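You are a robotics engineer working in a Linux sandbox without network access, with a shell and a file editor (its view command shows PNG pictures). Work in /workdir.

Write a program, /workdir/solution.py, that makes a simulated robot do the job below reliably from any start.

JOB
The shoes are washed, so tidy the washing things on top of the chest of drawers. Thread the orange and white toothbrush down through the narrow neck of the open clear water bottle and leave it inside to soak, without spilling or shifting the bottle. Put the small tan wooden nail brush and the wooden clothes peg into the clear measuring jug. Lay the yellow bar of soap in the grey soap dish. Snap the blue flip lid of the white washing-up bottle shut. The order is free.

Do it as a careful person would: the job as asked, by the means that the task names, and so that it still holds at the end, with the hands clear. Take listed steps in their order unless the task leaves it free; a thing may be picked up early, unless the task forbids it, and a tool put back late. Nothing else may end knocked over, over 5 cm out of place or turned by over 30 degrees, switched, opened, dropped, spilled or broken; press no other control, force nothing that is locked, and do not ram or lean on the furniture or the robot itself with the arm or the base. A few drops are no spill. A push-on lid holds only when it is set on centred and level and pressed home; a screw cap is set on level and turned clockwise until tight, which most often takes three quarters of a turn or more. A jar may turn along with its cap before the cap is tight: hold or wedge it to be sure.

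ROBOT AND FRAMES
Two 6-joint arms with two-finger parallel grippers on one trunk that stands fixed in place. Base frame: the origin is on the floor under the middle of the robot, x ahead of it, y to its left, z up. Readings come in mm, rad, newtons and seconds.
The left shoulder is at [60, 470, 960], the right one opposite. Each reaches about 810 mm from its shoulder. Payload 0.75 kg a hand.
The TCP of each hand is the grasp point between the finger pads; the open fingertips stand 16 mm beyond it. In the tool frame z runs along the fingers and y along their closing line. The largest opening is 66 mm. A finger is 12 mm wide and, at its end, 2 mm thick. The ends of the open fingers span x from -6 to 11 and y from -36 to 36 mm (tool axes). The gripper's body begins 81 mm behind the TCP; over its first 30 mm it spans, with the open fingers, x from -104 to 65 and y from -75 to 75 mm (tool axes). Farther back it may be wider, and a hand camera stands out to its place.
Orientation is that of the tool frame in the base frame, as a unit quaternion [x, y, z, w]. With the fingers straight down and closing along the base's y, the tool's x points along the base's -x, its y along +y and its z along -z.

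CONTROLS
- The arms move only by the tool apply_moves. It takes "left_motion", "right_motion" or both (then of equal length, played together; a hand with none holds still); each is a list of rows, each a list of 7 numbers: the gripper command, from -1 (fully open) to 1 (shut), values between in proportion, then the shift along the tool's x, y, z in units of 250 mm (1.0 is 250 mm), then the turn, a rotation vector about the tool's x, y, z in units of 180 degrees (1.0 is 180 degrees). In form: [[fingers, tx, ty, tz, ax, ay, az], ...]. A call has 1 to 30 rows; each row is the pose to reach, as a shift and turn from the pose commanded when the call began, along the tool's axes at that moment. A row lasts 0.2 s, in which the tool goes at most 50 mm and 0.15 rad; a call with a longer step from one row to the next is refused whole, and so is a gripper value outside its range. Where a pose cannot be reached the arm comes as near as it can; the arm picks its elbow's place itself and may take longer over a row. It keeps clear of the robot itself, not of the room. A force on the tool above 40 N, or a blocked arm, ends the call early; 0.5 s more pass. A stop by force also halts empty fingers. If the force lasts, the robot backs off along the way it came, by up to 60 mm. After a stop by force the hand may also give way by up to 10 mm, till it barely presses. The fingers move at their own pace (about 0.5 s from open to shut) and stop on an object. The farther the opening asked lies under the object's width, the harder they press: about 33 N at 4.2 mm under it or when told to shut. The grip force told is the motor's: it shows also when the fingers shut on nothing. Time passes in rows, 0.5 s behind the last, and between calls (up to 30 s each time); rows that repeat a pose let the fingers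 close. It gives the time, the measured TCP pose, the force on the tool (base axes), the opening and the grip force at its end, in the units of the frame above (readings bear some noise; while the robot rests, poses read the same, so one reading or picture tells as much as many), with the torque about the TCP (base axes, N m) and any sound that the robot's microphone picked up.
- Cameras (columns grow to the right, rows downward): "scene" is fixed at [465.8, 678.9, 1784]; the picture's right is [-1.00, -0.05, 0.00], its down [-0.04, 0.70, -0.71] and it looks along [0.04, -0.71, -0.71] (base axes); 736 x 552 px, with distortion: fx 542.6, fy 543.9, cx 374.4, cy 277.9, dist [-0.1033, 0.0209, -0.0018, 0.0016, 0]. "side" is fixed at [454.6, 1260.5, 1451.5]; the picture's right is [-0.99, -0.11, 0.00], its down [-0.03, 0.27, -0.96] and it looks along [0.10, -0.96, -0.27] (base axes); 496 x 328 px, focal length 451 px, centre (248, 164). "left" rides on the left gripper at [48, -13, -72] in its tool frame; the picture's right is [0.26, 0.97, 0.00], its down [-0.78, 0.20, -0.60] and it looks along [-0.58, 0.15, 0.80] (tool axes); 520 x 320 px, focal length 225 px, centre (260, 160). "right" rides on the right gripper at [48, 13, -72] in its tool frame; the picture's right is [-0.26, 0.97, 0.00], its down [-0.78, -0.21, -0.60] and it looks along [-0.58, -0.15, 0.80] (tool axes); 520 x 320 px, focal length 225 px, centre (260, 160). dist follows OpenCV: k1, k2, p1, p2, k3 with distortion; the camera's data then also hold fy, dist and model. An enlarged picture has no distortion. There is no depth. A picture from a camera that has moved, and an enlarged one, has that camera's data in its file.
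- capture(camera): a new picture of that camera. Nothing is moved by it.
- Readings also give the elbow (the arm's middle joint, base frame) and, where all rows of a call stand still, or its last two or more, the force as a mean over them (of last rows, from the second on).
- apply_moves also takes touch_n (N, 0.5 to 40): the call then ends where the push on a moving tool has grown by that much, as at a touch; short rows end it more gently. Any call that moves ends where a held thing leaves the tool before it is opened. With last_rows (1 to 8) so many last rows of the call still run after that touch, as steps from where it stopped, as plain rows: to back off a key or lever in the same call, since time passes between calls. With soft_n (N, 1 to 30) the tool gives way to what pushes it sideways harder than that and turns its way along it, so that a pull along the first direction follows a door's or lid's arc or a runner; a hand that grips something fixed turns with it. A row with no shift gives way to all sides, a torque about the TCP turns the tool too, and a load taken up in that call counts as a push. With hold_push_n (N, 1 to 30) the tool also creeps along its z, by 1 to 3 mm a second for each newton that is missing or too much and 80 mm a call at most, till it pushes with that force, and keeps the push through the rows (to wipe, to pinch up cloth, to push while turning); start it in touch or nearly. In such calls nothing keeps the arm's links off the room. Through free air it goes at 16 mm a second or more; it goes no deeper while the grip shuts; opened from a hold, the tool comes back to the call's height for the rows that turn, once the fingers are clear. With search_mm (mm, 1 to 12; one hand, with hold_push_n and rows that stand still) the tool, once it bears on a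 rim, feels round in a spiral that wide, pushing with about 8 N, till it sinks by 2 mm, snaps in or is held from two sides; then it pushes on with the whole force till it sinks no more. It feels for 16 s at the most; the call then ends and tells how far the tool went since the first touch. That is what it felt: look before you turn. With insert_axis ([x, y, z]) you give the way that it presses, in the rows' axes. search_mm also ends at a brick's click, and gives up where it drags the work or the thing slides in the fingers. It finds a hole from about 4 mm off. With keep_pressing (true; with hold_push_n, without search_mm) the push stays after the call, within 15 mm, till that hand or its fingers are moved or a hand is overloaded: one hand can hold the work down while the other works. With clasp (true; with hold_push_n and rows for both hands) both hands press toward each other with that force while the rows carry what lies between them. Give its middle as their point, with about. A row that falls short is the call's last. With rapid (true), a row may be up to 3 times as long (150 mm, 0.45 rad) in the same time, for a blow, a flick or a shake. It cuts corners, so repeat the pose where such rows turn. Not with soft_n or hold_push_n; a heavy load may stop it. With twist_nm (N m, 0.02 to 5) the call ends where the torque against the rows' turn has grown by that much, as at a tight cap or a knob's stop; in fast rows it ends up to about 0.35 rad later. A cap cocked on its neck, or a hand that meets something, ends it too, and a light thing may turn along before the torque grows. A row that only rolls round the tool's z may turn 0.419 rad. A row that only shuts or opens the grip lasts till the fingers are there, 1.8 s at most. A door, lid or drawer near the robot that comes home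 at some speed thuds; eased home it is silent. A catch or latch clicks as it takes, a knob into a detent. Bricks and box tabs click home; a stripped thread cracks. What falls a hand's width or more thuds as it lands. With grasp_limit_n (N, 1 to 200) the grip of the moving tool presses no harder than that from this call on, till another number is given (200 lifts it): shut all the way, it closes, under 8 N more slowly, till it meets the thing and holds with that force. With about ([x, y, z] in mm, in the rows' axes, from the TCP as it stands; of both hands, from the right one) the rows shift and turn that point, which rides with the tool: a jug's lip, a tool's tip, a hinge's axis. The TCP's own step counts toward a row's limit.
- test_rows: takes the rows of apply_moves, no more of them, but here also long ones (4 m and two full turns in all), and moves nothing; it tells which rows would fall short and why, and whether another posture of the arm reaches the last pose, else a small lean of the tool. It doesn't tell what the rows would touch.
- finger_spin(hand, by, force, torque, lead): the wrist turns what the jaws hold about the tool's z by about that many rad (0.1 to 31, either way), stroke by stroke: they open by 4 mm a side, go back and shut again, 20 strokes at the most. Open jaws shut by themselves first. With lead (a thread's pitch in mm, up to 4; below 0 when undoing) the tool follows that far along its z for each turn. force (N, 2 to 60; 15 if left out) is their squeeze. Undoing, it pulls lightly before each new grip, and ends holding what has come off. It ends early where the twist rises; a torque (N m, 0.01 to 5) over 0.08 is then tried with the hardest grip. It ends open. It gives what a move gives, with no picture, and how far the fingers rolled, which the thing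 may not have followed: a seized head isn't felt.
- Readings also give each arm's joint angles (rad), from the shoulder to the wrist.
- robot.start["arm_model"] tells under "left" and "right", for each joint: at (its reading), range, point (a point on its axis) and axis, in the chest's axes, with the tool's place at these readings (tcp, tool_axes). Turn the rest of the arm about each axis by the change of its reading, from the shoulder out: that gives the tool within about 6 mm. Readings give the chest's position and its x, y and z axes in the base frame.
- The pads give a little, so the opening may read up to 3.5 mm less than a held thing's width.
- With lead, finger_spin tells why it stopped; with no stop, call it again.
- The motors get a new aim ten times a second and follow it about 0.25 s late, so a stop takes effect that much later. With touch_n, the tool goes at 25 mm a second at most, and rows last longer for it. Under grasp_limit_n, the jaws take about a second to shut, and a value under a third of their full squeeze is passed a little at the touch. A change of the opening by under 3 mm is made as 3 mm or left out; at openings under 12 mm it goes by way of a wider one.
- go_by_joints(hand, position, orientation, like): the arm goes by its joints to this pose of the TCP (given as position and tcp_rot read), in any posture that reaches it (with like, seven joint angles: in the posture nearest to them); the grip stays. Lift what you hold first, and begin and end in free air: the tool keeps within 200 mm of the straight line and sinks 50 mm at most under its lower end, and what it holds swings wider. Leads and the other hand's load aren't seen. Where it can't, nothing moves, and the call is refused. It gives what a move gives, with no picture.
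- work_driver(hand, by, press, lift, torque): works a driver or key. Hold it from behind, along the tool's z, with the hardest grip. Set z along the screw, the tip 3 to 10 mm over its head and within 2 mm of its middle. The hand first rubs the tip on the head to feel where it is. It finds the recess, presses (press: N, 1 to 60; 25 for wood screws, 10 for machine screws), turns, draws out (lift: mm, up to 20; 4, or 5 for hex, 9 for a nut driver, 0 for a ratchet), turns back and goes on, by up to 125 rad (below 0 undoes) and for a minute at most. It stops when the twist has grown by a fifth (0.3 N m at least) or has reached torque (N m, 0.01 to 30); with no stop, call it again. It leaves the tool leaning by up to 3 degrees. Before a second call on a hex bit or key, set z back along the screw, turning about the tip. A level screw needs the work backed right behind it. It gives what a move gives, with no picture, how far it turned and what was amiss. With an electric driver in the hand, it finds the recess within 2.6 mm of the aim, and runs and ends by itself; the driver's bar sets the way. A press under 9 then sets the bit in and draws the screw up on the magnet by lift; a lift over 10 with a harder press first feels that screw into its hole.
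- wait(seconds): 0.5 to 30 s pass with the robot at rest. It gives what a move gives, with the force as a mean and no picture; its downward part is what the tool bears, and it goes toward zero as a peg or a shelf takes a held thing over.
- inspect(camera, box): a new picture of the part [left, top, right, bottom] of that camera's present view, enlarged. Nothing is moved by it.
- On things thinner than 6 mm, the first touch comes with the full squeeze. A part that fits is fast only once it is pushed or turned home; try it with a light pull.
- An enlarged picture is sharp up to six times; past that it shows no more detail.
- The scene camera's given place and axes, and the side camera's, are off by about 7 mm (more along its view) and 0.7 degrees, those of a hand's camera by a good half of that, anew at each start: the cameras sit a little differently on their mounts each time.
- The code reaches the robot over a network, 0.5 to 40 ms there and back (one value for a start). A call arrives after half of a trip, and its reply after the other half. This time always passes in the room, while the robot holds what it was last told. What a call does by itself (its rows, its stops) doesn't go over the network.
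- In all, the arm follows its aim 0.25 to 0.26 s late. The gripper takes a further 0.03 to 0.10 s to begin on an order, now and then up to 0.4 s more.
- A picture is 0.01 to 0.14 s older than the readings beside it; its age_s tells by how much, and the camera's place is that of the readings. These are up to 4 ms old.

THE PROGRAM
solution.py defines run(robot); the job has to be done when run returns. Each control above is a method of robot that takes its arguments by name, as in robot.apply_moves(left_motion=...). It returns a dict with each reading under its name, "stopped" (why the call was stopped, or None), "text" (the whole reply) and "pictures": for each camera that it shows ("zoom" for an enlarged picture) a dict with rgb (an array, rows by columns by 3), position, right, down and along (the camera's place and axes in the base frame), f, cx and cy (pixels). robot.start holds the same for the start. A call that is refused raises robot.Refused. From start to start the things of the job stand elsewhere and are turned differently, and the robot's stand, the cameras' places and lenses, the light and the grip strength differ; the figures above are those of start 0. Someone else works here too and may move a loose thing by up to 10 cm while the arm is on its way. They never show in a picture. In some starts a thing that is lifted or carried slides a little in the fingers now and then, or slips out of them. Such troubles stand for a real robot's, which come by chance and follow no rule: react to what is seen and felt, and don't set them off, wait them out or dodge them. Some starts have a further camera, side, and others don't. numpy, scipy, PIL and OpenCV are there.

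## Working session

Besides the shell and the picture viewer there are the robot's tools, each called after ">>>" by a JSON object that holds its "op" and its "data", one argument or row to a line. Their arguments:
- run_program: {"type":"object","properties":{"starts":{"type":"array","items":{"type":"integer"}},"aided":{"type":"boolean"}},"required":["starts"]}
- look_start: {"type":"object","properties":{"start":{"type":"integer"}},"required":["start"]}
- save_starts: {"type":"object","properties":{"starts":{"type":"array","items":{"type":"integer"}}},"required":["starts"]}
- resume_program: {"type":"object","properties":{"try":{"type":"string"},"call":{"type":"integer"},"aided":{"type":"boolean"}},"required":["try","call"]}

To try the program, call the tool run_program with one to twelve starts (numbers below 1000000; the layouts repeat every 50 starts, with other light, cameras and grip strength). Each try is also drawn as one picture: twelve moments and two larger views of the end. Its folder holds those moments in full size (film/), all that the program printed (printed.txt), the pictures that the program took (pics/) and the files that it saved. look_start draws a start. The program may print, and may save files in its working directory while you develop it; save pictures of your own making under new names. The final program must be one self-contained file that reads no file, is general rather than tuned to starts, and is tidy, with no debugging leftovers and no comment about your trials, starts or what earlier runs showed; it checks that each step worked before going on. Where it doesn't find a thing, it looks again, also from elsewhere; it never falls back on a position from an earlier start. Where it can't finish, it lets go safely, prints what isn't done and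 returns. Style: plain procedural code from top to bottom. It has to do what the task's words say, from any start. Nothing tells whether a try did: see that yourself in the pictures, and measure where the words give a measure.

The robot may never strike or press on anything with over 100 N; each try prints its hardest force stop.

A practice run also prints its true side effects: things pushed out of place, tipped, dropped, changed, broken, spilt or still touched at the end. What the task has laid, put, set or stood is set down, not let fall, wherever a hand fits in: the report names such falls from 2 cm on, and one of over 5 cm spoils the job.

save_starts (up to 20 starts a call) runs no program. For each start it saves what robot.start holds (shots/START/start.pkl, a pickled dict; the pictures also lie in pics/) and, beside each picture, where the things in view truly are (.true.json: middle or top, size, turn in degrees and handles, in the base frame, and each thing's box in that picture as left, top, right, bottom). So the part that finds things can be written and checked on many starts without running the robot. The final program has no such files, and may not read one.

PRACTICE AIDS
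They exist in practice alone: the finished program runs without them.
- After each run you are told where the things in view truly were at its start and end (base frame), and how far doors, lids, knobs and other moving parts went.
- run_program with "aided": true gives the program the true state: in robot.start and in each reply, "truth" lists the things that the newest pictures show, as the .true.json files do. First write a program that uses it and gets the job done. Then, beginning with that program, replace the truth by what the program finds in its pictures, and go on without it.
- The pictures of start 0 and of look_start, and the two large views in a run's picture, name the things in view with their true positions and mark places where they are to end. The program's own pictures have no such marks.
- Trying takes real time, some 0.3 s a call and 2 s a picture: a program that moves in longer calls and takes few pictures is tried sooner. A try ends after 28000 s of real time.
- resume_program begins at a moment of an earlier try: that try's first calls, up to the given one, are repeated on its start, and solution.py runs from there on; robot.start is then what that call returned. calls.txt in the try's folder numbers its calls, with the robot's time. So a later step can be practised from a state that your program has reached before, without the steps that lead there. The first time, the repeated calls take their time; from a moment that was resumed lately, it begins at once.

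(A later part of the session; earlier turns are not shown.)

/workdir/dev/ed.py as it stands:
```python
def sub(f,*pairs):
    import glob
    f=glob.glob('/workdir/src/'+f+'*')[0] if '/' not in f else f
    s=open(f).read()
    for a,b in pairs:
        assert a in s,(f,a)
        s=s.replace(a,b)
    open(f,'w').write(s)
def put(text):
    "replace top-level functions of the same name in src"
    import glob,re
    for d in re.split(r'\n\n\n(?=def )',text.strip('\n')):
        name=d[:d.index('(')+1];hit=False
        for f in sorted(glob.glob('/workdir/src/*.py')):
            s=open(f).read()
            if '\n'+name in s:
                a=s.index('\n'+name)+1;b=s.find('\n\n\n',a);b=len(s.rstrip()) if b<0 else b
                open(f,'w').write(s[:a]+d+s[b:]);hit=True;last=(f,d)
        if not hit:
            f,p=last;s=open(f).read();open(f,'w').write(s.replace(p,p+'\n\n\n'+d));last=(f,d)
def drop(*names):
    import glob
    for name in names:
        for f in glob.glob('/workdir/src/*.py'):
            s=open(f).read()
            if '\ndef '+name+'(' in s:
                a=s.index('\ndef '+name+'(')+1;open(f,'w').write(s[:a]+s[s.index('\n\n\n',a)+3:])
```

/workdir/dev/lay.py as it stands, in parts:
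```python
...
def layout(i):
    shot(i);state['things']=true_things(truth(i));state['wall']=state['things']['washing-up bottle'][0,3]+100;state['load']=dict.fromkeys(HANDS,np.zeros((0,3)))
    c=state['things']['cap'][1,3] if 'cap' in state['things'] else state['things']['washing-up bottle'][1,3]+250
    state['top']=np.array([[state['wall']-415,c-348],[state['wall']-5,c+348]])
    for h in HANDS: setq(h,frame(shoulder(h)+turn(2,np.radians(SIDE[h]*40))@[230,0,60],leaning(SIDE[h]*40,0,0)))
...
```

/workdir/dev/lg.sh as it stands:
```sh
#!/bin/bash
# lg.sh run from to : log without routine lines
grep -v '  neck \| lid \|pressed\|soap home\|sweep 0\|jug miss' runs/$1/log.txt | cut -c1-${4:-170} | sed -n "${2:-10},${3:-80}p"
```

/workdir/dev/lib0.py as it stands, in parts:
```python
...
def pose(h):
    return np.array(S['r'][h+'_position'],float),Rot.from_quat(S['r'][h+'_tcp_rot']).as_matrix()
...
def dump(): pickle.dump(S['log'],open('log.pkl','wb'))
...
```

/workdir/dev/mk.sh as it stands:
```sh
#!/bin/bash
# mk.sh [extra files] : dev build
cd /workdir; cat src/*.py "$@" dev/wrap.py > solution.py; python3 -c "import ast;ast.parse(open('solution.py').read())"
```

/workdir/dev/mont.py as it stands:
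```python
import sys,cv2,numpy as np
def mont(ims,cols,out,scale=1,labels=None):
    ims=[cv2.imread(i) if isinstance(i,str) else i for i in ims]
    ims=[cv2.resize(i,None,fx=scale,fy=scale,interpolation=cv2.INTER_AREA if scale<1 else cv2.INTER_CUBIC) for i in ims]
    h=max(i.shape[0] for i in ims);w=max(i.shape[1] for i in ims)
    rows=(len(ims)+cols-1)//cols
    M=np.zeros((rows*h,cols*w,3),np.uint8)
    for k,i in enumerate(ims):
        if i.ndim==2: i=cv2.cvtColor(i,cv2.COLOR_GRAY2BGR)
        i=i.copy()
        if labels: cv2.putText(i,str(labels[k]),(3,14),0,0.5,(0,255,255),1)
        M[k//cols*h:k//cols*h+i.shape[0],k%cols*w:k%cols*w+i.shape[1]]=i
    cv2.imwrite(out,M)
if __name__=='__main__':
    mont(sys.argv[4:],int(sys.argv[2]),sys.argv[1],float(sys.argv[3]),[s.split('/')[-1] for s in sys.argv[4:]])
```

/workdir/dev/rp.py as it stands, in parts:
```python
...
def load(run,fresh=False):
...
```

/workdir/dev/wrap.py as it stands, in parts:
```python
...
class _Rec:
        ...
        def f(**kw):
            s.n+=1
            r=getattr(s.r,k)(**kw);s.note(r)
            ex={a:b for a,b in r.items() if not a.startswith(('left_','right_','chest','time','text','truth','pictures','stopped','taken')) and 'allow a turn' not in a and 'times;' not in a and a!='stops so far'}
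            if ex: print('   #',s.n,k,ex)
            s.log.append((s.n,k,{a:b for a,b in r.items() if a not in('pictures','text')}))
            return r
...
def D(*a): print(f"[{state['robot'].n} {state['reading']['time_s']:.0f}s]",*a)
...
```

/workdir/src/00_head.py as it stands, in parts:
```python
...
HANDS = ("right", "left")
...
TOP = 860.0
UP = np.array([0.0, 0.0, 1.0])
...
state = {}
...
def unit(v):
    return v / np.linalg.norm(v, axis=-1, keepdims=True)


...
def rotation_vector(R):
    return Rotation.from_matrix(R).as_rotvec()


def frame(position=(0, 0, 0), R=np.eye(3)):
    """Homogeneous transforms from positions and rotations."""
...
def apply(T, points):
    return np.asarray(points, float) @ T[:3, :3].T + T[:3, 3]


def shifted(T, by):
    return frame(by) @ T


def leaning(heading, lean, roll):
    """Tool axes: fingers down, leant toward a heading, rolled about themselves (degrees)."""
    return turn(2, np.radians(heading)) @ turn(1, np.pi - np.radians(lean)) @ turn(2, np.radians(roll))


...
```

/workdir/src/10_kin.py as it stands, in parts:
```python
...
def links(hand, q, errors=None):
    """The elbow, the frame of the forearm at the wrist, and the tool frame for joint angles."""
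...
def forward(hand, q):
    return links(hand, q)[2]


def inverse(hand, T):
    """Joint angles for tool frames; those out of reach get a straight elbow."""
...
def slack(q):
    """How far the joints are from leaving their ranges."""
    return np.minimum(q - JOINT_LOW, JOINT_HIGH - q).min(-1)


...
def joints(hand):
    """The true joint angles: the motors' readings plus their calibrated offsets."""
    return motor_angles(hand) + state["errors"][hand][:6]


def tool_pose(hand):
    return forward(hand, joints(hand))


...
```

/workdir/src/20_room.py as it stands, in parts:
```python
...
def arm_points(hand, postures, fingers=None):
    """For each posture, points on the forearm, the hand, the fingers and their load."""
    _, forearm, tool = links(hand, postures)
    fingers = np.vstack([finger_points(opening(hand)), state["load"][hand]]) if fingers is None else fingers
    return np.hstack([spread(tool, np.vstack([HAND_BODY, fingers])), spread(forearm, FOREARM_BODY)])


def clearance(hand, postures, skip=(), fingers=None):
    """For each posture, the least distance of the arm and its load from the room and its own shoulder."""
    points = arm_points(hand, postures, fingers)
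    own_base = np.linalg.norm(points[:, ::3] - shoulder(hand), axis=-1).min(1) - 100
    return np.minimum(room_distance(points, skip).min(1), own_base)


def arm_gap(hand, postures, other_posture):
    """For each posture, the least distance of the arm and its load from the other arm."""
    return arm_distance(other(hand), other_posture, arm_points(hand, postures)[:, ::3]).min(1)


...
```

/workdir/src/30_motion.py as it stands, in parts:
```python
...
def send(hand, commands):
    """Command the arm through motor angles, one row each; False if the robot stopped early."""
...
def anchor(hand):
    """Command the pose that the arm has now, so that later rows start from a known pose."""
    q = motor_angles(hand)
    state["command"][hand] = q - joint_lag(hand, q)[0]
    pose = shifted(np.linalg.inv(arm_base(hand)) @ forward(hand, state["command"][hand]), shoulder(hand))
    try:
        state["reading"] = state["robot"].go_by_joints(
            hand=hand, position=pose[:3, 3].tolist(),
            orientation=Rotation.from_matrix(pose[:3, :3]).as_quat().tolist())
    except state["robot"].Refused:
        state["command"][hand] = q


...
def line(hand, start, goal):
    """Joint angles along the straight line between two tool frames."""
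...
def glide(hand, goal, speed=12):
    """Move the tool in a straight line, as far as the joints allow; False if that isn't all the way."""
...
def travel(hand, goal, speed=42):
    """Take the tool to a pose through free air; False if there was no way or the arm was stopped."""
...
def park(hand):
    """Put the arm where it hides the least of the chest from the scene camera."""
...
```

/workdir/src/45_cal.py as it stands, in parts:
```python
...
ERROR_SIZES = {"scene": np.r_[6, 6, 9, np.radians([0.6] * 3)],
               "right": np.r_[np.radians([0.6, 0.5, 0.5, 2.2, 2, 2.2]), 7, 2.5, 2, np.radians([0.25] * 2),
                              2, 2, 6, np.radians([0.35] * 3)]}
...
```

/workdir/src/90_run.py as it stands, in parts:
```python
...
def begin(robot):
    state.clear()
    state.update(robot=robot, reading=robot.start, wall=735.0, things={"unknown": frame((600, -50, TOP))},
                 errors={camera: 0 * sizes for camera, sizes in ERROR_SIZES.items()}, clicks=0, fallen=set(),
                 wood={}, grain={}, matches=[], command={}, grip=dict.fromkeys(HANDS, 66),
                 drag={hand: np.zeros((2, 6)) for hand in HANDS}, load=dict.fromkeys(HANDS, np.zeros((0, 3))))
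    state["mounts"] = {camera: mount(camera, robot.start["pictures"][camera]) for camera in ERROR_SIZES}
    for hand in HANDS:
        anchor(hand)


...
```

```bash
cd /workdir; dev/lg.sh 014_start50 63 400 110 | grep -v '\] sight\|\] hold\|regrasp\|grasp miss' | head -60; sed -n 1,14p dev/t7.py
```

```text
[311 512s] lay down nail brush [514.4 188.  888.1] 0.0
[326 540s] --- nail brush direct 32 left
[338 569s] bring nail brush cost 30 [ 676.4  240.1 1001.4]
[349 584s] strayed 0 [ 5.7 -2.9 17.2]
[350 587s] bring nail brush cost 28 [ 676.3  239.9 1001.4]
[360 594s] strayed 0 [ 5.1 -1.5 17.6]
[361 598s] bring nail brush cost 29 [ 676.3  240.1 1001.4]
[372 606s] strayed 0 [ 3.6 -1.7 17.5]
[373 609s] lay down nail brush [514.4 188.  888.1] 0.0
[385 632s] --- nail brush direct 32 left
[396 663s] bring nail brush cost 30 [ 676.2  239.8 1001.4]
[407 679s] strayed 0 [ 5.2 -2.4 15. ]
[408 682s] bring nail brush cost 29 [ 676.5  239.1 1001.4]
[419 692s] strayed 0 [ 5.8 -1.5 20. ]
[420 694s] bring nail brush cost 29 [ 676.4  239.7 1001.4]
[430 702s] strayed 0 [ 5.5 -1.  19.4]
[431 704s] lay down nail brush [514.4 188.  888.1] 0.0
[445 730s] --- toothbrush direct inf None
[459 756s] lay down toothbrush [455.4  13.3 877.9] 0.2962893304830022
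[471 775s] --- toothbrush direct 4 right
[480 793s] bring toothbrush cost 4 [ 561.   -37.6 1090. ]
[498 815s] enter True 0.8,-0.9,8.6 0.6,-1.4,2.3 0.5,-1.4,1.8 0.1,-0.9,-1.0 -0.7,-1.3,-9.4
[507 832s] down 0,2,1 0,1,0 1,1,-0 -0,0,-1 -0,-1,0 -1,0,-1 1,0,-3 0,-1,-1 0,-0,0
[511 835s] filling water bottle 4.1 2.0
[522 844s] filling jug 60.4 1.0
[523 844s] filling water bottle 16.4 1.0
[529 844s] --- nail brush direct 32 left
[539 874s] bring nail brush cost 30 [ 676.4  239.6 1001.4]
[550 889s] strayed 0 [ 5.7 -1.6 15.8]
[551 892s] bring nail brush cost 28 [ 675.6  239.2 1001.4]
[562 900s] strayed 0 [ 4.1 -2.8 15.5]
[563 904s] bring nail brush cost 29 [ 675.8  239.1 1001.4]
[574 914s] strayed 0 [ 5.3 -1.8 15.1]
[575 917s] lay down nail brush [453.   39.4 888.1] 0.0
[590 945s] --- nail brush direct 33 left
[602 974s] bring nail brush cost 32 [ 675.8  239.1 1001.4]
[613 988s] strayed 0 [ 6.  -2.7 14.1]
[614 991s] bring nail brush cost 29 [ 675.7  239.3 1001.4]
[624 998s] strayed 0 [ 4.1 -2.6 14. ]
[625 1002s] bring nail brush cost 29 [ 675.6  239.4 1001.4]
[636 1012s] strayed 0 [ 4.5 -2.6 14.4]
[637 1015s] lay down nail brush [453.   39.4 888.1] 0.0
[652 1040s] --- nail brush direct 33 left
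[664 1071s] bring nail brush cost 31 [ 675.8  239.4 1001.4]
[675 1086s] strayed 0 [ 5.6 -2.4 15.6]
[676 1089s] bring nail brush cost 28 [ 675.8  239.3 1001.4]
[687 1100s] strayed 0 [ 6.2 -2.6 16.4]
[688 1104s] bring nail brush cost 29 [ 675.7  239.6 1001.4]
[699 1114s] strayed 0 [ 4.7 -2.1 15.2]
[700 1118s] lay down nail brush [453.   39.4 888.1] 0.0
[715 1143s] --- nail brush direct 33 left
[729 1173s] bring nail brush cost 32 [ 675.8  239.1 1001.4]
[740 1188s] strayed 0 [ 2.7 -2.  15.3]
[741 1190s] bring nail brush cost 29 [ 675.9  239.4 1001.4]
[751 1198s] strayed 0 [ 2.1 -0.7 22.1]
[752 1201s] bring nail brush cost 30 [ 675.8  239.6 1001.4]
[763 1212s] strayed 0 [ 4.7 -2.8 14.1]
[764 1215s] lay down nail brush [453.   39.4 888.1] 0.0
[780 1241s] filling jug 61.0 1.0
[781 1241s] filling water bottle 16.0 1.0
def run(robot):
    begin(robot);h='right';R=[]
    P=frame((630,-180,1290),leaning(5,85,180))
    travel(h,shifted(P,30*UP));glide(h,P,6)
    def rec(tag): R.append((tag,state['command'][h].copy(),motor_angles(h),np.array(state['reading'][h+'_joint angles'])))
    rec('0')
    for tag,d,n in(('z',(0,0,0),8),('dn',(0,0,-1.5),12),('+y',(0,1,0),10),('-y',(0,-1,0),12),('+x',(1,0,0),10),('-x',(-1,0,0),14),('up',(0,0,2),16),('z',(0,0,0),5)):
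        for i in range(n):
            send(h,[inverse(h,shifted(forward(h,state['command'][h]),np.array(d,float)))]);rec(tag)
    for j in (1,2,4,5):
        for s in(1,-1):
            for i in range(10):
                c=state['command'][h].copy();c[j]+=s*(.005 if j==1 else .003 if j==2 else .002);send(h,[c]);rec('j%d'%j)
    _pk.dump(R,open('fine.pkl','wb'))
```

```bash
cd /workdir; for r in runs/014*; do echo $r; grep -h 'enter\|stalled' $r/log.txt | awk '{printf "  %s", $4; for(i=NF-7;i<=NF;i++) if(i>4) printf " %s",$i; print ""}'; done; grep -h 'strayed' runs/014*/log.txt | wc -l;  grep -c 'strayed' runs/014*/log.txt | tr '\n' ' '
```

```text
runs/014_start0
  True -1.4,-1.5,4.5 0.7,-1.2,4.2 0.8,-1.0,3.9 1.1,-0.5,3.5 1.2,-0.5,3.4 1.0,-0.5,3.0 0.3,-0.7,-2.6 -1.2,-1.3,-10.4
runs/014_start137
  True -0.5,-0.0,4.7 0.3,-0.1,2.7 -0.3,-0.0,1.7 -0.3,-0.4,0.5 -0.4,-0.7,-3.5 -0.7,-0.8,-3.6 0.5,-0.9,-7.1 1.3,-0.9,-9.1
runs/014_start147
  True -1.0,-0.9,7.5 -0.5,0.2,4.9 0.3,-0.1,4.6 0.6,-0.1,1.7 -0.7,-0.0,-3.5 -0.3,0.0,-4.8 -0.2,0.1,-7.5 -0.2,-0.1,-9.4
runs/014_start15
  True -0.2,-1.4,8.6 0.3,-0.9,5.0 0.1,-1.2,0.2 -0.0,-1.3,-4.1 0.4,-1.5,-10.0
runs/014_start21
  False 0.5,-0.5,4.3 1.4,1.1,4.6 2.0,1.0,2.3 1.6,1.1,2.4 -0.8,0.4,2.3 -1.6,0.4,0.9 -2.0,0.2,0.8 -2.0,0.2,1.3
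  False 0.2,-1.3,4.5 -0.1,-0.1,3.4 -0.3,-0.4,0.4 -0.2,-0.3,0.4 -0.7,-0.4,0.5 -0.5,-0.8,0.3 0.5,-0.5,-0.3
  False 2.5,0.3,4.9 0.4,-1.0,4.3 0.4,-0.3,0.6 -0.3,-0.5,-0.4 -0.5,-0.7,-0.4 -0.3,-1.4,-0.4 -0.7,-1.4,-1.1 -1.1,-1.0,-1.1
  True 0.8,-0.0,6.1 1.3,1.3,6.9 1.5,1.8,1.5 0.7,1.5,-0.9 0.9,0.9,-3.1 0.4,1.4,-2.7 -0.1,2.1,-5.8 0.2,1.5,-8.4
runs/014_start26
runs/014_start33
  True -1.6,-0.7,2.3 -1.3,-0.5,2.3 -0.2,-0.8,2.2 0.7,-0.6,1.8 1.2,0.1,-5.8 0.8,-0.4,-5.1 1.0,-0.1,-7.6 0.4,0.1,-8.8
runs/014_start40
  True -0.5,-1.7,9.1 1.3,-1.2,5.1 2.0,-0.7,2.9 0.8,-0.6,3.4 -0.9,-0.1,2.4 -0.9,-0.9,-2.3 -0.7,-0.7,-10.5
runs/014_start44
  True 0.6,-2.0,8.4 0.3,-2.1,2.7 -0.2,-0.7,2.0 -0.2,-0.7,-0.5 -0.5,0.2,-3.3 -0.5,0.6,-7.3 -0.2,0.2,-9.5
runs/014_start5
  True -0.9,-1.9,8.2 1.5,-2.3,4.6 0.0,-0.9,4.6 0.5,-0.9,1.8 -0.3,-0.3,-2.5 -0.5,-0.1,-3.2 -1.2,0.2,-6.0 -1.0,0.2,-9.5
runs/014_start50
  True 0.8,-0.9,8.6 0.6,-1.4,2.3 0.5,-1.4,1.8 0.1,-0.9,-1.0 -0.7,-1.3,-9.4
runs/014_start8
  True 0.0,-1.4,8.2 -0.0,-1.4,5.2 0.5,-1.5,0.3 0.0,-1.1,-0.7 1.0,-1.3,-1.0 0.6,-0.6,-0.9 0.0,0.1,-3.1 -0.0,0.3,-9.2
41
runs/014_start0/log.txt:0 runs/014_start137/log.txt:0 runs/014_start147/log.txt:0 runs/014_start15/log.txt:0 runs/014_start21/log.txt:0 runs/014_start26/log.txt:14 runs/014_start33/log.txt:2 runs/014_start40/log.txt:0 runs/014_start44/log.txt:0 runs/014_start5/log.txt:0 runs/014_start50/log.txt:25 runs/014_start8/log.txt:0 
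```

```bash
cd /workdir; cat > dev/t8.py <<'E'
def rows_to(h,Ps):
    S=np.linalg.inv(forward(h,state['command'][h]))
    return [[0]+((S@P)[:3,3]/250).tolist()+(rotation_vector((S@P)[:3,:3])/np.pi).tolist() for P in Ps]
def run(robot):
    begin(robot);out=[];h='right';P=tool_pose(h);L=tool_pose('left')
    r=robot.test_rows(right_motion=rows_to(h,[shifted(P,np.array([3,8,-4.])*k) for k in range(1,8)]))
    print(r['text'][:1500]);print([k for k in r if not k.startswith(('left_','right_'))])
    rng=np.random.default_rng(0);state['things']={}
    while len(out)<250:
        A=frame(P[:3,3]+rng.uniform(-1,1,3)*[60,60,0]+[-60,0,rng.uniform(20,200)],leaning(rng.uniform(0,70),rng.uniform(0,70),rng.uniform(0,360)))
        B=frame(A[:3,3]+rng.uniform(-1,1,3)*[200,130,130]+[-40,110,60],leaning(rng.uniform(-100,0),rng.uniform(0,70),rng.uniform(0,360)))
        qa,qb=inverse('right',A),inverse('left',B)
        if min(slack(qa),slack(qb))<.15: continue
        g=arm_gap('left',qb[None],qa)[0]
        if not 20<g<120: continue
        try: r=robot.r.test_rows(right_motion=rows_to('right',[A,A]),left_motion=rows_to('left',[shifted(B,[0,200,0]),B]))
        except robot.Refused as e: continue
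        out.append((A,B,g,r['text']))
    _pk.dump(out,open('gap.pkl','wb'))
E
dev/mk.sh dev/t8.py
```

```text
(no output)
```

>>> {"op": "resume_program", "data": {
  "try": "014_start26",
  "call": 455
}}

```text
start 26: the program crashed; ended at 744 s after 0 calls; force stops 19, the hardest at 40 N; side effects: none; picture: runs/015_start26/film.png
truly, at the start (base frame, mm): toothbrush middle [522.0, 39.0, 868.0], turned 80.0 degrees; water bottle middle [582.0, -129.0, 966.0], turned 79.0 degrees; clothes peg middle [565.0, 175.0, 865.0], turned -166.0 degrees; measuring jug middle [660.0, 64.0, 932.0], turned -9.0 degrees; nail brush middle [441.0, -3.0, 877.0], turned 53.0 degrees; washing up bottle flip lid middle [650.0, -300.0, 1074.0], turned to 150.0 degrees (shut 0.0, open 150.0); bar of soap middle [410.0, -154.0, 875.0], turned -120.0 degrees; soap dish middle [523.0, -321.0, 872.0], turned -39.0 degrees
truly, at the end (base frame, mm): toothbrush middle [522.0, 39.0, 868.0], turned 80.0 degrees; water bottle middle [582.0, -129.0, 966.0], turned 79.0 degrees; clothes peg middle [644.0, 76.0, 869.0], turned -26.0 degrees; measuring jug middle [660.0, 64.0, 932.0], turned -9.0 degrees; nail brush middle [597.0, 206.0, 877.0], turned 179.0 degrees; washing up bottle flip lid middle [690.0, -300.0, 1070.0], turned to -0.0 degrees (shut 0.0, open 150.0); bar of soap middle [522.0, -322.0, 884.0], turned 142.0 degrees; soap dish middle [523.0, -321.0, 872.0], turned -39.0 degrees; top chest drawer middle [514.0, -50.0, 733.0], slid to 0.0 (shut 0.0, open 313.0); lid middle [750.0, -50.0, 866.0], turned 90.0 degrees; washing up bottle middle [690.0, -300.0, 963.0], turned 90.0 degrees; second chest drawer middle [514.0, -50.0, 555.0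], slid to 0.0 (shut 0.0, open 313.0)
truly, parts that move: washing up bottle flip lid turns from 0 (shut) to 150 (open) degrees: 150 at the start, -0 to 150 on the way, -0 at the end; light switch rocker turns from -7 (shut) to 7 (open) degrees: 7 at the start, 7 to 7 on the way, 7 at the end; top chest drawer slides from 0 (shut) to 313 (open) mm: 0 at the start, 0 to 0 on the way, 0 at the end; second chest drawer slides from 0 (shut) to 313 (open) mm: 0 at the start, 0 to 0 on the way, 0 at the end
real 0s cpu 2s
Traceback (most recent call last):
  File "solution.py", line 1740, in run
    try: _run(rec)
         ~~~~^^^^^
  File "solution.py", line 1690, in run
    begin(robot);out=[];h='right';P=tool_pose(h);L=tool_pose('left')
    ~~~~~^^^^^^^
  File "solution.py", line 1593, in begin
    state["mounts"] = {camera: mount(camera, robot.start["pictures"][camera]) for camera in ERROR_SIZES}
                                             ~~~~~~~~~~~~~~~~~~~~~~~^^^^^^^^
KeyError: 'scene'
```

```bash
cd /workdir; cat >> dev/wrap.py <<'E'
def rebegin(robot):
    robot.start=dict(robot.start);robot.start['pictures']={c:robot.r.capture(camera=c)['pictures'][c] for c in ERROR_SIZES};begin(robot)
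E
sed -i 's/    begin(robot)/    rebegin(robot)/' dev/t8.py; dev/mk.sh dev/t8.py
```

```text
(no output)
```

>>> {"op": "resume_program", "data": {
  "try": "014_start26",
  "call": 455
}}

```text
start 26: the program ran to its end; ended at 748 s after 256 calls; force stops 0; side effects: none; picture: runs/016_start26/film.png
truly, at the start (base frame, mm): toothbrush middle [522.0, 39.0, 868.0], turned 80.0 degrees; water bottle middle [582.0, -129.0, 966.0], turned 79.0 degrees; clothes peg middle [565.0, 175.0, 865.0], turned -166.0 degrees; measuring jug middle [660.0, 64.0, 932.0], turned -9.0 degrees; nail brush middle [441.0, -3.0, 877.0], turned 53.0 degrees; washing up bottle flip lid middle [650.0, -300.0, 1074.0], turned to 150.0 degrees (shut 0.0, open 150.0); bar of soap middle [410.0, -154.0, 875.0], turned -120.0 degrees; soap dish middle [523.0, -321.0, 872.0], turned -39.0 degrees
truly, at the end (base frame, mm): toothbrush middle [522.0, 39.0, 868.0], turned 80.0 degrees; water bottle middle [582.0, -129.0, 966.0], turned 79.0 degrees; clothes peg middle [644.0, 76.0, 869.0], turned -26.0 degrees; measuring jug middle [660.0, 64.0, 932.0], turned -9.0 degrees; nail brush middle [597.0, 206.0, 877.0], turned 179.0 degrees; washing up bottle flip lid middle [690.0, -300.0, 1070.0], turned to -0.0 degrees (shut 0.0, open 150.0); bar of soap middle [522.0, -322.0, 884.0], turned 142.0 degrees; soap dish middle [523.0, -321.0, 872.0], turned -39.0 degrees; top chest drawer middle [514.0, -50.0, 733.0], slid to 0.0 (shut 0.0, open 313.0); lid middle [750.0, -50.0, 866.0], turned 90.0 degrees; washing up bottle middle [690.0, -300.0, 963.0], turned 90.0 degrees; second chest drawer middle [514.0, -50.0, 555.0], slid to 0.0 (shut 0.0, open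 313.0)
truly, parts that move: washing up bottle flip lid turns from 0 (shut) to 150 (open) degrees: 150 at the start, -0 to 150 on the way, -0 at the end; top chest drawer slides from 0 (shut) to 313 (open) mm: 0 at the start, 0 to 0 on the way, 0 at the end; second chest drawer slides from 0 (shut) to 313 (open) mm: 0 at the start, 0 to 0 on the way, 0 at the end
['stopped', 'text', 'every row is in reach', 'pictures']
 real 105s cpu 2s
```

```bash
cd /workdir; cut -c1-600 runs/016_start26/log.txt; python3 - <<'E'
import pickle,re,collections
o=pickle.load(open('/workdir/runs/016_start26/gap.pkl','rb'))
c=collections.Counter(re.sub(r'[\d.]+','#',t)[:400] for *_,t in o)
for k,v in c.most_common(5): print(v,k)
E
```

```text
   # 3 test_rows {'every row is in reach': ''}
every row is in reach
['stopped', 'text', 'every row is in reach', 'pictures']
128 left hand would fall short: row #, # (row #: joint # at its end (# is at the shoulder); short by # mm and # rad; another posture of the arm reaches the last pose)
97 every row is in reach
9 left hand would fall short: row # (row #: joint # at its end (# is at the shoulder); short by # mm and # rad; another posture of the arm reaches the last pose)
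6 right hand would fall short: row #, # (row #: joint # at its end (# is at the shoulder); short by # mm and # rad; another posture of the arm reaches the last pose)
3 left hand would fall short: row #, # (row #: joint # at its end (# is at the shoulder); short by # mm and # rad; another posture of the arm reaches the last pose)
right hand would fall short: row #, # (row #: joint # at its end (# is at the shoulder); short by # mm and # rad; another posture of the arm reaches the last pose)
```

```bash
cd /workdir; ls runs/016_start26/film | tail -4; python3 dev/mont.py v/a.png 2 0.9 $(ls runs/016_start26/pics/*scene*.png | tail -1) $(ls runs/016_start26/pics/*left*.png | tail -1)
```

```text
08_744s.png
09_748s.png
10_748s.png
11_748s.png
```

View /workdir/v/a.png

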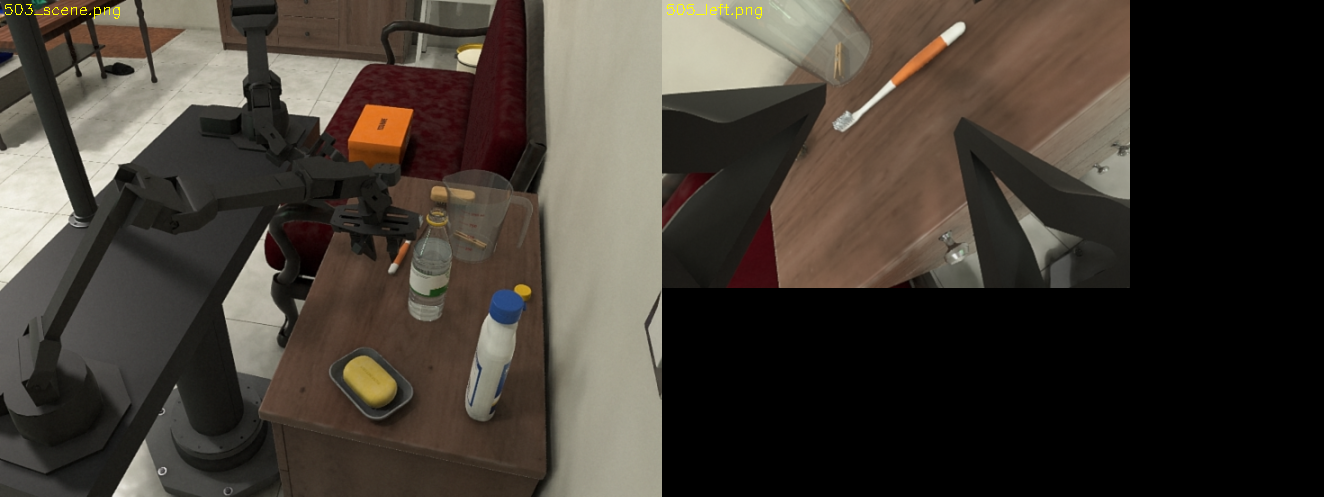

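```bash
cd /workdir; cat > dev/t8.py <<'E'
def run(robot):
    rebegin(robot);out=[];P=tool_pose('right');state['things']={}
    G=shifted(P,[18,36,-18]);send('right',list(line('right',P,G)[1::2]));D('a',(tool_pose('right')-G)[:3,3])
    for k in range(4):
        glide('left',shifted(tool_pose('left'),[-12,12,0]));send('right',[state['command']['right']]*3);D(k,(tool_pose('right')-G)[:3,3],tool_pose('left')[:3,3])
    glide('left',shifted(tool_pose('left'),[-60,150,100]),40);glide('right',shifted(P,[-120,-60,100]),40)
    state['things']={"unknown": frame((700, -50, TOP))};state['top']=np.array([[0,-900],[900,900]])
    rng=np.random.default_rng(0)
    while len(out)<30:
        A=frame([300,0,1050]+rng.uniform(-1,1,3)*[60,60,50],leaning(rng.uniform(0,70),rng.uniform(0,70),rng.uniform(0,360)))
        B=frame(apply(A,[0,0,-rng.uniform(0,200)]),leaning(rng.uniform(-100,0),rng.uniform(0,80),rng.uniform(0,360)))@frame([0,0,rng.uniform(0,100)])
        way=unit(rng.uniform(-1,1,3)*[1,.3,.4]+[0,.7,0]);Bs=shifted(B,np.arange(330,0,-5)[:,None]*way)
        qa,qb=inverse('right',A),inverse('left',Bs);g=arm_gap('left',qb,qa);k=np.argmax(g<15)
        if k<24 or min(slack(qa),slack(qb[k-24:k]).min())<.15 or clearance('left',qb[k-24:k]).min()<30: continue
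        park('left')
        if not (travel('right',A) and travel('left',Bs[k-24])): continue
        t=state['reading']['time_s'];r0=tool_pose('right');glide('left',Bs[k-1],20)
        out.append((joints('right'),joints('left'),np.linalg.norm((tool_pose('left')-Bs[k-1])[:3,3]),np.linalg.norm((tool_pose('right')-r0)[:3,3]),state['reading']['time_s']-t))
        glide('left',Bs[k-24],40)
    _pk.dump(out,open('gap.pkl','wb'))
E
dev/mk.sh dev/t8.py
```

```text
(no output)
```

>>> {"op": "resume_program", "data": {
  "try": "014_start26",
  "call": 455
}}

```text
start 26: the program ran to its end; ended at 1306 s after 188 calls; force stops 0; side effects: none; picture: runs/017_start26/film.png
truly, at the start (base frame, mm): toothbrush middle [522.0, 39.0, 868.0], turned 80.0 degrees; water bottle middle [582.0, -129.0, 966.0], turned 79.0 degrees; clothes peg middle [565.0, 175.0, 865.0], turned -166.0 degrees; measuring jug middle [660.0, 64.0, 932.0], turned -9.0 degrees; nail brush middle [441.0, -3.0, 877.0], turned 53.0 degrees; washing up bottle flip lid middle [650.0, -300.0, 1074.0], turned to 150.0 degrees (shut 0.0, open 150.0); bar of soap middle [410.0, -154.0, 875.0], turned -120.0 degrees; soap dish middle [523.0, -321.0, 872.0], turned -39.0 degrees
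truly, at the end (base frame, mm): toothbrush middle [522.0, 39.0, 868.0], turned 80.0 degrees; water bottle middle [582.0, -129.0, 966.0], turned 79.0 degrees; clothes peg middle [644.0, 76.0, 869.0], turned -26.0 degrees; measuring jug middle [660.0, 64.0, 932.0], turned -9.0 degrees; nail brush middle [597.0, 206.0, 877.0], turned 179.0 degrees; washing up bottle flip lid middle [690.0, -300.0, 1070.0], turned to -0.0 degrees (shut 0.0, open 150.0); bar of soap middle [522.0, -322.0, 884.0], turned 142.0 degrees; soap dish middle [523.0, -321.0, 872.0], turned -39.0 degrees; top chest drawer middle [514.0, -50.0, 733.0], slid to 0.0 (shut 0.0, open 313.0)
truly, parts that move: washing up bottle flip lid turns from 0 (shut) to 150 (open) degrees: 150 at the start, -0 to 150 on the way, -0 at the end; top chest drawer slides from 0 (shut) to 313 (open) mm: 0 at the start, 0 to 0 on the way, 0 at the end; second chest drawer slides from 0 (shut) to 313 (open) mm: 0 at the start, 0 to 0 on the way, 0 at the end
[11 756s] 3 [ -1.7  -1.9 -10.6] [348.1 114.2 946. ]
 real 760s cpu 7s
```

```bash
cd /workdir; cat runs/017_start26/log.txt; cat > /tmp/a.py <<'E'
import sys;sys.path.insert(0,'/workdir/dev')
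from see import *
from scipy.spatial.distance import cdist
layout(0)
for qa,qb,miss,m2,t in sorted(pickle.load(open('runs/017_start26/gap.pkl','rb')),key=lambda o:o[2]):
    Q=dict(right=qa,left=qb);P=[arm_points(h,Q[h][None])[0] for h in HANDS];d=cdist(*P)
    A=[np.vstack([apply(forward(h,Q[h]),np.outer(np.arange(0,-200,-10),UP)),apply(links(h,Q[h])[1],np.outer(np.arange(0,-300,-10),UP))]) for h in HANDS];a=cdist(*A)
    print('miss %3.0f %2.0f t %.1f gap %3.0f arm_gap %3.0f axis %3.0f'%(miss,m2,t,d.min(),arm_gap('left',qb[None],qa)[0],a.min()),np.array(np.unravel_index(a.argmin(),a.shape))*10,[np.int32(apply(np.linalg.inv(forward(h,Q[h])),p[i])).tolist() for h,p,i in zip(HANDS,P,np.unravel_index(d.argmin(),d.shape))])
E
python3 /tmp/a.py
```

```text
[3 746s] a [ -2.5  -3.4 -10.8]
[5 749s] 0 [ -2.   -2.6 -11.1] [383.5  72.7 957.5]
[7 751s] 1 [ -1.8  -2.3 -10.8] [371.7  85.9 953.2]
[9 754s] 2 [ -1.8  -2.  -10.6] [359.7  99.8 949.3]
[11 756s] 3 [ -1.7  -1.9 -10.6] [348.1 114.2 946. ]
miss   1  1 t 2.1 gap   7 arm_gap  15 axis  89 [180   0] [[38, 20, -229], [-18, -53, -22]]
miss   1  0 t 2.2 gap  21 arm_gap  18 axis 118 [100   0] [[3, 35, -170], [65, 27, -72]]
miss   1  0 t 2.3 gap  10 arm_gap  17 axis 119 [100   0] [[-118, -24, -111], [-5, -33, 8]]
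miss   1  0 t 3.2 gap  22 arm_gap  14 axis 117 [150  30] [[25, -28, -170], [26, -60, -48]]
miss   1  0 t 2.1 gap  20 arm_gap  17 axis 126 [80  0] [[-24, -75, -85], [7, -33, 16]]
miss   1  0 t 2.2 gap  17 arm_gap  17 axis 123 [50  0] [[-80, 24, -93], [-13, 48, -11]]
miss   1  1 t 2.1 gap  11 arm_gap  16 axis 135 [90  0] [[23, 28, -205], [-117, 8, -93]]
miss   1  1 t 2.1 gap  16 arm_gap  18 axis  76 [120   0] [[-30, 28, -152], [-2, -34, 16]]
miss   1  0 t 2.2 gap  13 arm_gap  17 axis  94 [180   0] [[40, -9, -232], [-23, -60, -35]]
miss   1  0 t 2.2 gap  19 arm_gap  16 axis 123 [10  0] [[27, -60, -48], [-23, 60, -35]]
miss   1  0 t 2.1 gap  25 arm_gap  21 axis 122 [20  0] [[17, -75, -73], [13, -48, -11]]
miss   1  0 t 2.1 gap  24 arm_gap  17 axis  54 [0 0] [[20, 60, -34], [50, 26, -72]]
miss   1  0 t 2.5 gap  12 arm_gap  15 axis 122 [ 0 50] [[26, -60, -48], [-99, -25, -129]]
miss   1  0 t 2.1 gap  18 arm_gap  15 axis  82 [110   0] [[26, 27, -151], [-13, -48, -11]]
miss   1  0 t 2.3 gap  16 arm_gap  21 axis 157 [10  0] [[-118, -25, -93], [65, -8, -71]]
miss   2  0 t 2.3 gap   9 arm_gap  18 axis 158 [20  0] [[-117, 25, -129], [-24, -75, -85]]
miss   2  0 t 2.3 gap  10 arm_gap  14 axis 175 [100   0] [[-117, 25, -130], [13, -48, -10]]
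miss   2  0 t 2.1 gap  26 arm_gap  19 axis 137 [10  0] [[17, -74, -73], [20, 60, -35]]
miss   2  0 t 2.2 gap  13 arm_gap  21 axis 105 [60  0] [[-118, 25, -93], [-23, 37, -35]]
miss   2  0 t 2.1 gap   8 arm_gap  17 axis 105 [10  0] [[-118, -8, -93], [27, -60, -48]]
miss   2  1 t 2.4 gap   9 arm_gap  20 axis 158 [0 0] [[-118, 25, -93], [64, -27, -91]]
miss   2  0 t 2.1 gap  13 arm_gap  16 axis 133 [60  0] [[-24, 75, -98], [16, -53, -21]]
miss   2  0 t 2.1 gap  10 arm_gap  18 axis 103 [160   0] [[-117, -24, -130], [11, 42, 0]]
miss   2  0 t 2.1 gap  25 arm_gap  21 axis 129 [ 0 80] [[13, 35, -10], [-24, -75, -98]]
miss   2  0 t 2.2 gap  22 arm_gap  21 axis 149 [80 40] [[65, 27, -91], [-29, 60, -48]]
miss   2  1 t 2.3 gap  25 arm_gap  17 axis 140 [90 20] [[65, 9, -91], [16, 53, -22]]
miss   2  0 t 2.1 gap  10 arm_gap  18 axis  81 [0 0] [[-2, -35, 15], [-9, 42, 0]]
miss   3  1 t 2.7 gap  21 arm_gap  16 axis 123 [ 0 20] [[27, -60, -48], [-24, 75, -72]]
miss   3  0 t 2.1 gap  26 arm_gap  22 axis 104 [110   0] [[64, 27, -91], [-2, -32, 16]]
miss   4  7 t 2.3 gap   4 arm_gap  19 axis  82 [10  0] [[20, -59, -35], [-2, 34, 16]]
```

```bash
cd /workdir; cat > /tmp/e.py <<'E'
import sys;sys.path.insert(0,'/workdir/dev')
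from ed import *
sub('30',('''            anchor(hand)
            return False''','''            for each in HANDS:
                anchor(each)
            return False'''),('''            hand=hand, position=pose[:3, 3].tolist(),
''','''            hand=hand, position=pose[:3, 3].tolist(), like=list(state["reading"][hand + "_joint angles"]),
'''))
E
python3 /tmp/e.py; cat > dev/t8.py <<'E'
def run(robot):
    rebegin(robot);h='left';state['grip'][h]=0;state['things']={};P=tool_pose(h)
    for sp in (16,8,4,2,8,4):
        for goal in (shifted(P,-70*UP),P):
            s=''
            for k in range(8):
                ok=glide(h,goal,sp);s+=' %.0f(%.0fN q%.2f)'%(tool_pose(h)[2,3]-P[2,3],np.linalg.norm(state['reading']['left_wrist_force']),joints(h)[2])
                if ok: break
            D('RES',sp,s,tool_pose('right')[:3,3])
E
dev/mk.sh dev/t8.py
```

```text
(no output)
```

>>> {"op": "resume_program", "data": {
  "try": "014_start26",
  "call": 232
}}

```text
start 26: the program ran to its end; ended at 507 s after 73 calls; force stops 18, the hardest at 40 N; side effects: nail brush is still touched; picture: runs/018_start26/film.png
truly, at the start (base frame, mm): toothbrush middle [522.0, 39.0, 868.0], turned 80.0 degrees; water bottle middle [582.0, -129.0, 966.0], turned 79.0 degrees; clothes peg middle [565.0, 175.0, 865.0], turned -166.0 degrees; measuring jug middle [660.0, 64.0, 932.0], turned -9.0 degrees; nail brush middle [441.0, -3.0, 877.0], turned 53.0 degrees; washing up bottle flip lid middle [650.0, -300.0, 1074.0], turned to 150.0 degrees (shut 0.0, open 150.0); bar of soap middle [410.0, -154.0, 875.0], turned -120.0 degrees; soap dish middle [523.0, -321.0, 872.0], turned -39.0 degrees
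truly, at the end (base frame, mm): toothbrush middle [522.0, 39.0, 868.0], turned 80.0 degrees; water bottle middle [582.0, -129.0, 966.0], turned 79.0 degrees; clothes peg middle [644.0, 76.0, 869.0], turned -26.0 degrees; measuring jug middle [660.0, 64.0, 932.0], turned -9.0 degrees; nail brush middle [644.0, 70.0, 1068.0], turned -35.0 degrees; washing up bottle flip lid middle [690.0, -300.0, 1070.0], turned to -0.0 degrees (shut 0.0, open 150.0); bar of soap middle [522.0, -322.0, 884.0], turned 142.0 degrees; soap dish middle [523.0, -321.0, 872.0], turned -39.0 degrees; lid middle [750.0, -50.0, 866.0], turned 90.0 degrees; washing up bottle middle [690.0, -300.0, 963.0], turned 90.0 degrees; top chest drawer middle [514.0, -50.0, 733.0], slid to 0.0 (shut 0.0, open 313.0)
truly, parts that move: washing up bottle flip lid turns from 0 (shut) to 150 (open) degrees: 150 at the start, -0 to 150 on the way, -0 at the end; light switch rocker turns from -7 (shut) to 7 (open) degrees: 7 at the start, 7 to 7 on the way, 7 at the end; top chest drawer slides from 0 (shut) to 313 (open) mm: 0 at the start, 0 to 0 on the way, 0 at the end; second chest drawer slides from 0 (shut) to 313 (open) mm: 0 at the start, 0 to 0 on the way, 0 at the end
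[70 507s] RES 4  -5(39N q0.52) [ 575.1  -49.4 1145.9]
 real 253s cpu 2s
```

```bash
cd /workdir; grep RES runs/018_start26/log.txt; grep -c . runs/018_start26/calls.txt; tail -5 runs/018_start26/calls.txt
```

```text
[9 398s] RES 16  -18(22N q0.59) -34(1N q0.67) -78(35N q0.88) [ 562.2  -44.9 1149. ]
[10 400s] RES 16  -5(37N q0.50) [ 562.3  -45.  1148.8]
[20 411s] RES 8  -22(3N q0.57) -37(7N q0.64) -52(10N q0.71) -78(35N q0.89) [ 564.4  -45.7 1149.8]
[21 416s] RES 8  -5(36N q0.52) [ 564.6  -46.  1149.4]
[34 431s] RES 4  -15(21N q0.56) -29(18N q0.62) -42(20N q0.66) -54(14N q0.71) -78(36N q0.88) [ 567.4  -46.8 1148.5]
[36 439s] RES 4  -5(37N q0.53) [ 567.7  -47.  1148.1]
[47 458s] RES 2  -21(18N q0.60) -35(3N q0.66) -46(20N q0.70) -78(36N q0.89) [ 570.9  -48.1 1146.7]
[50 472s] RES 2  -5(24N q0.50) [ 571.1  -48.2 1146.8]
[60 484s] RES 8  -19(20N q0.56) -37(15N q0.64) -53(19N q0.70) -78(35N q0.89) [ 574.2  -48.7 1146.2]
[61 488s] RES 8  -6(38N q0.55) [ 574.2  -48.9 1146. ]
[68 499s] RES 4  -24(2N q0.62) -42(4N q0.68) -76(32N q0.88) [ 574.6  -49.1 1146. ]
[70 507s] RES 4  -5(39N q0.52) [ 575.1  -49.4 1145.9]
305
301 494.1 s go_by_joints
302 494.8 s go_by_joints
303 498.9 s apply_moves
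304 505.5 s apply_moves
305 506.6 s apply_moves
```

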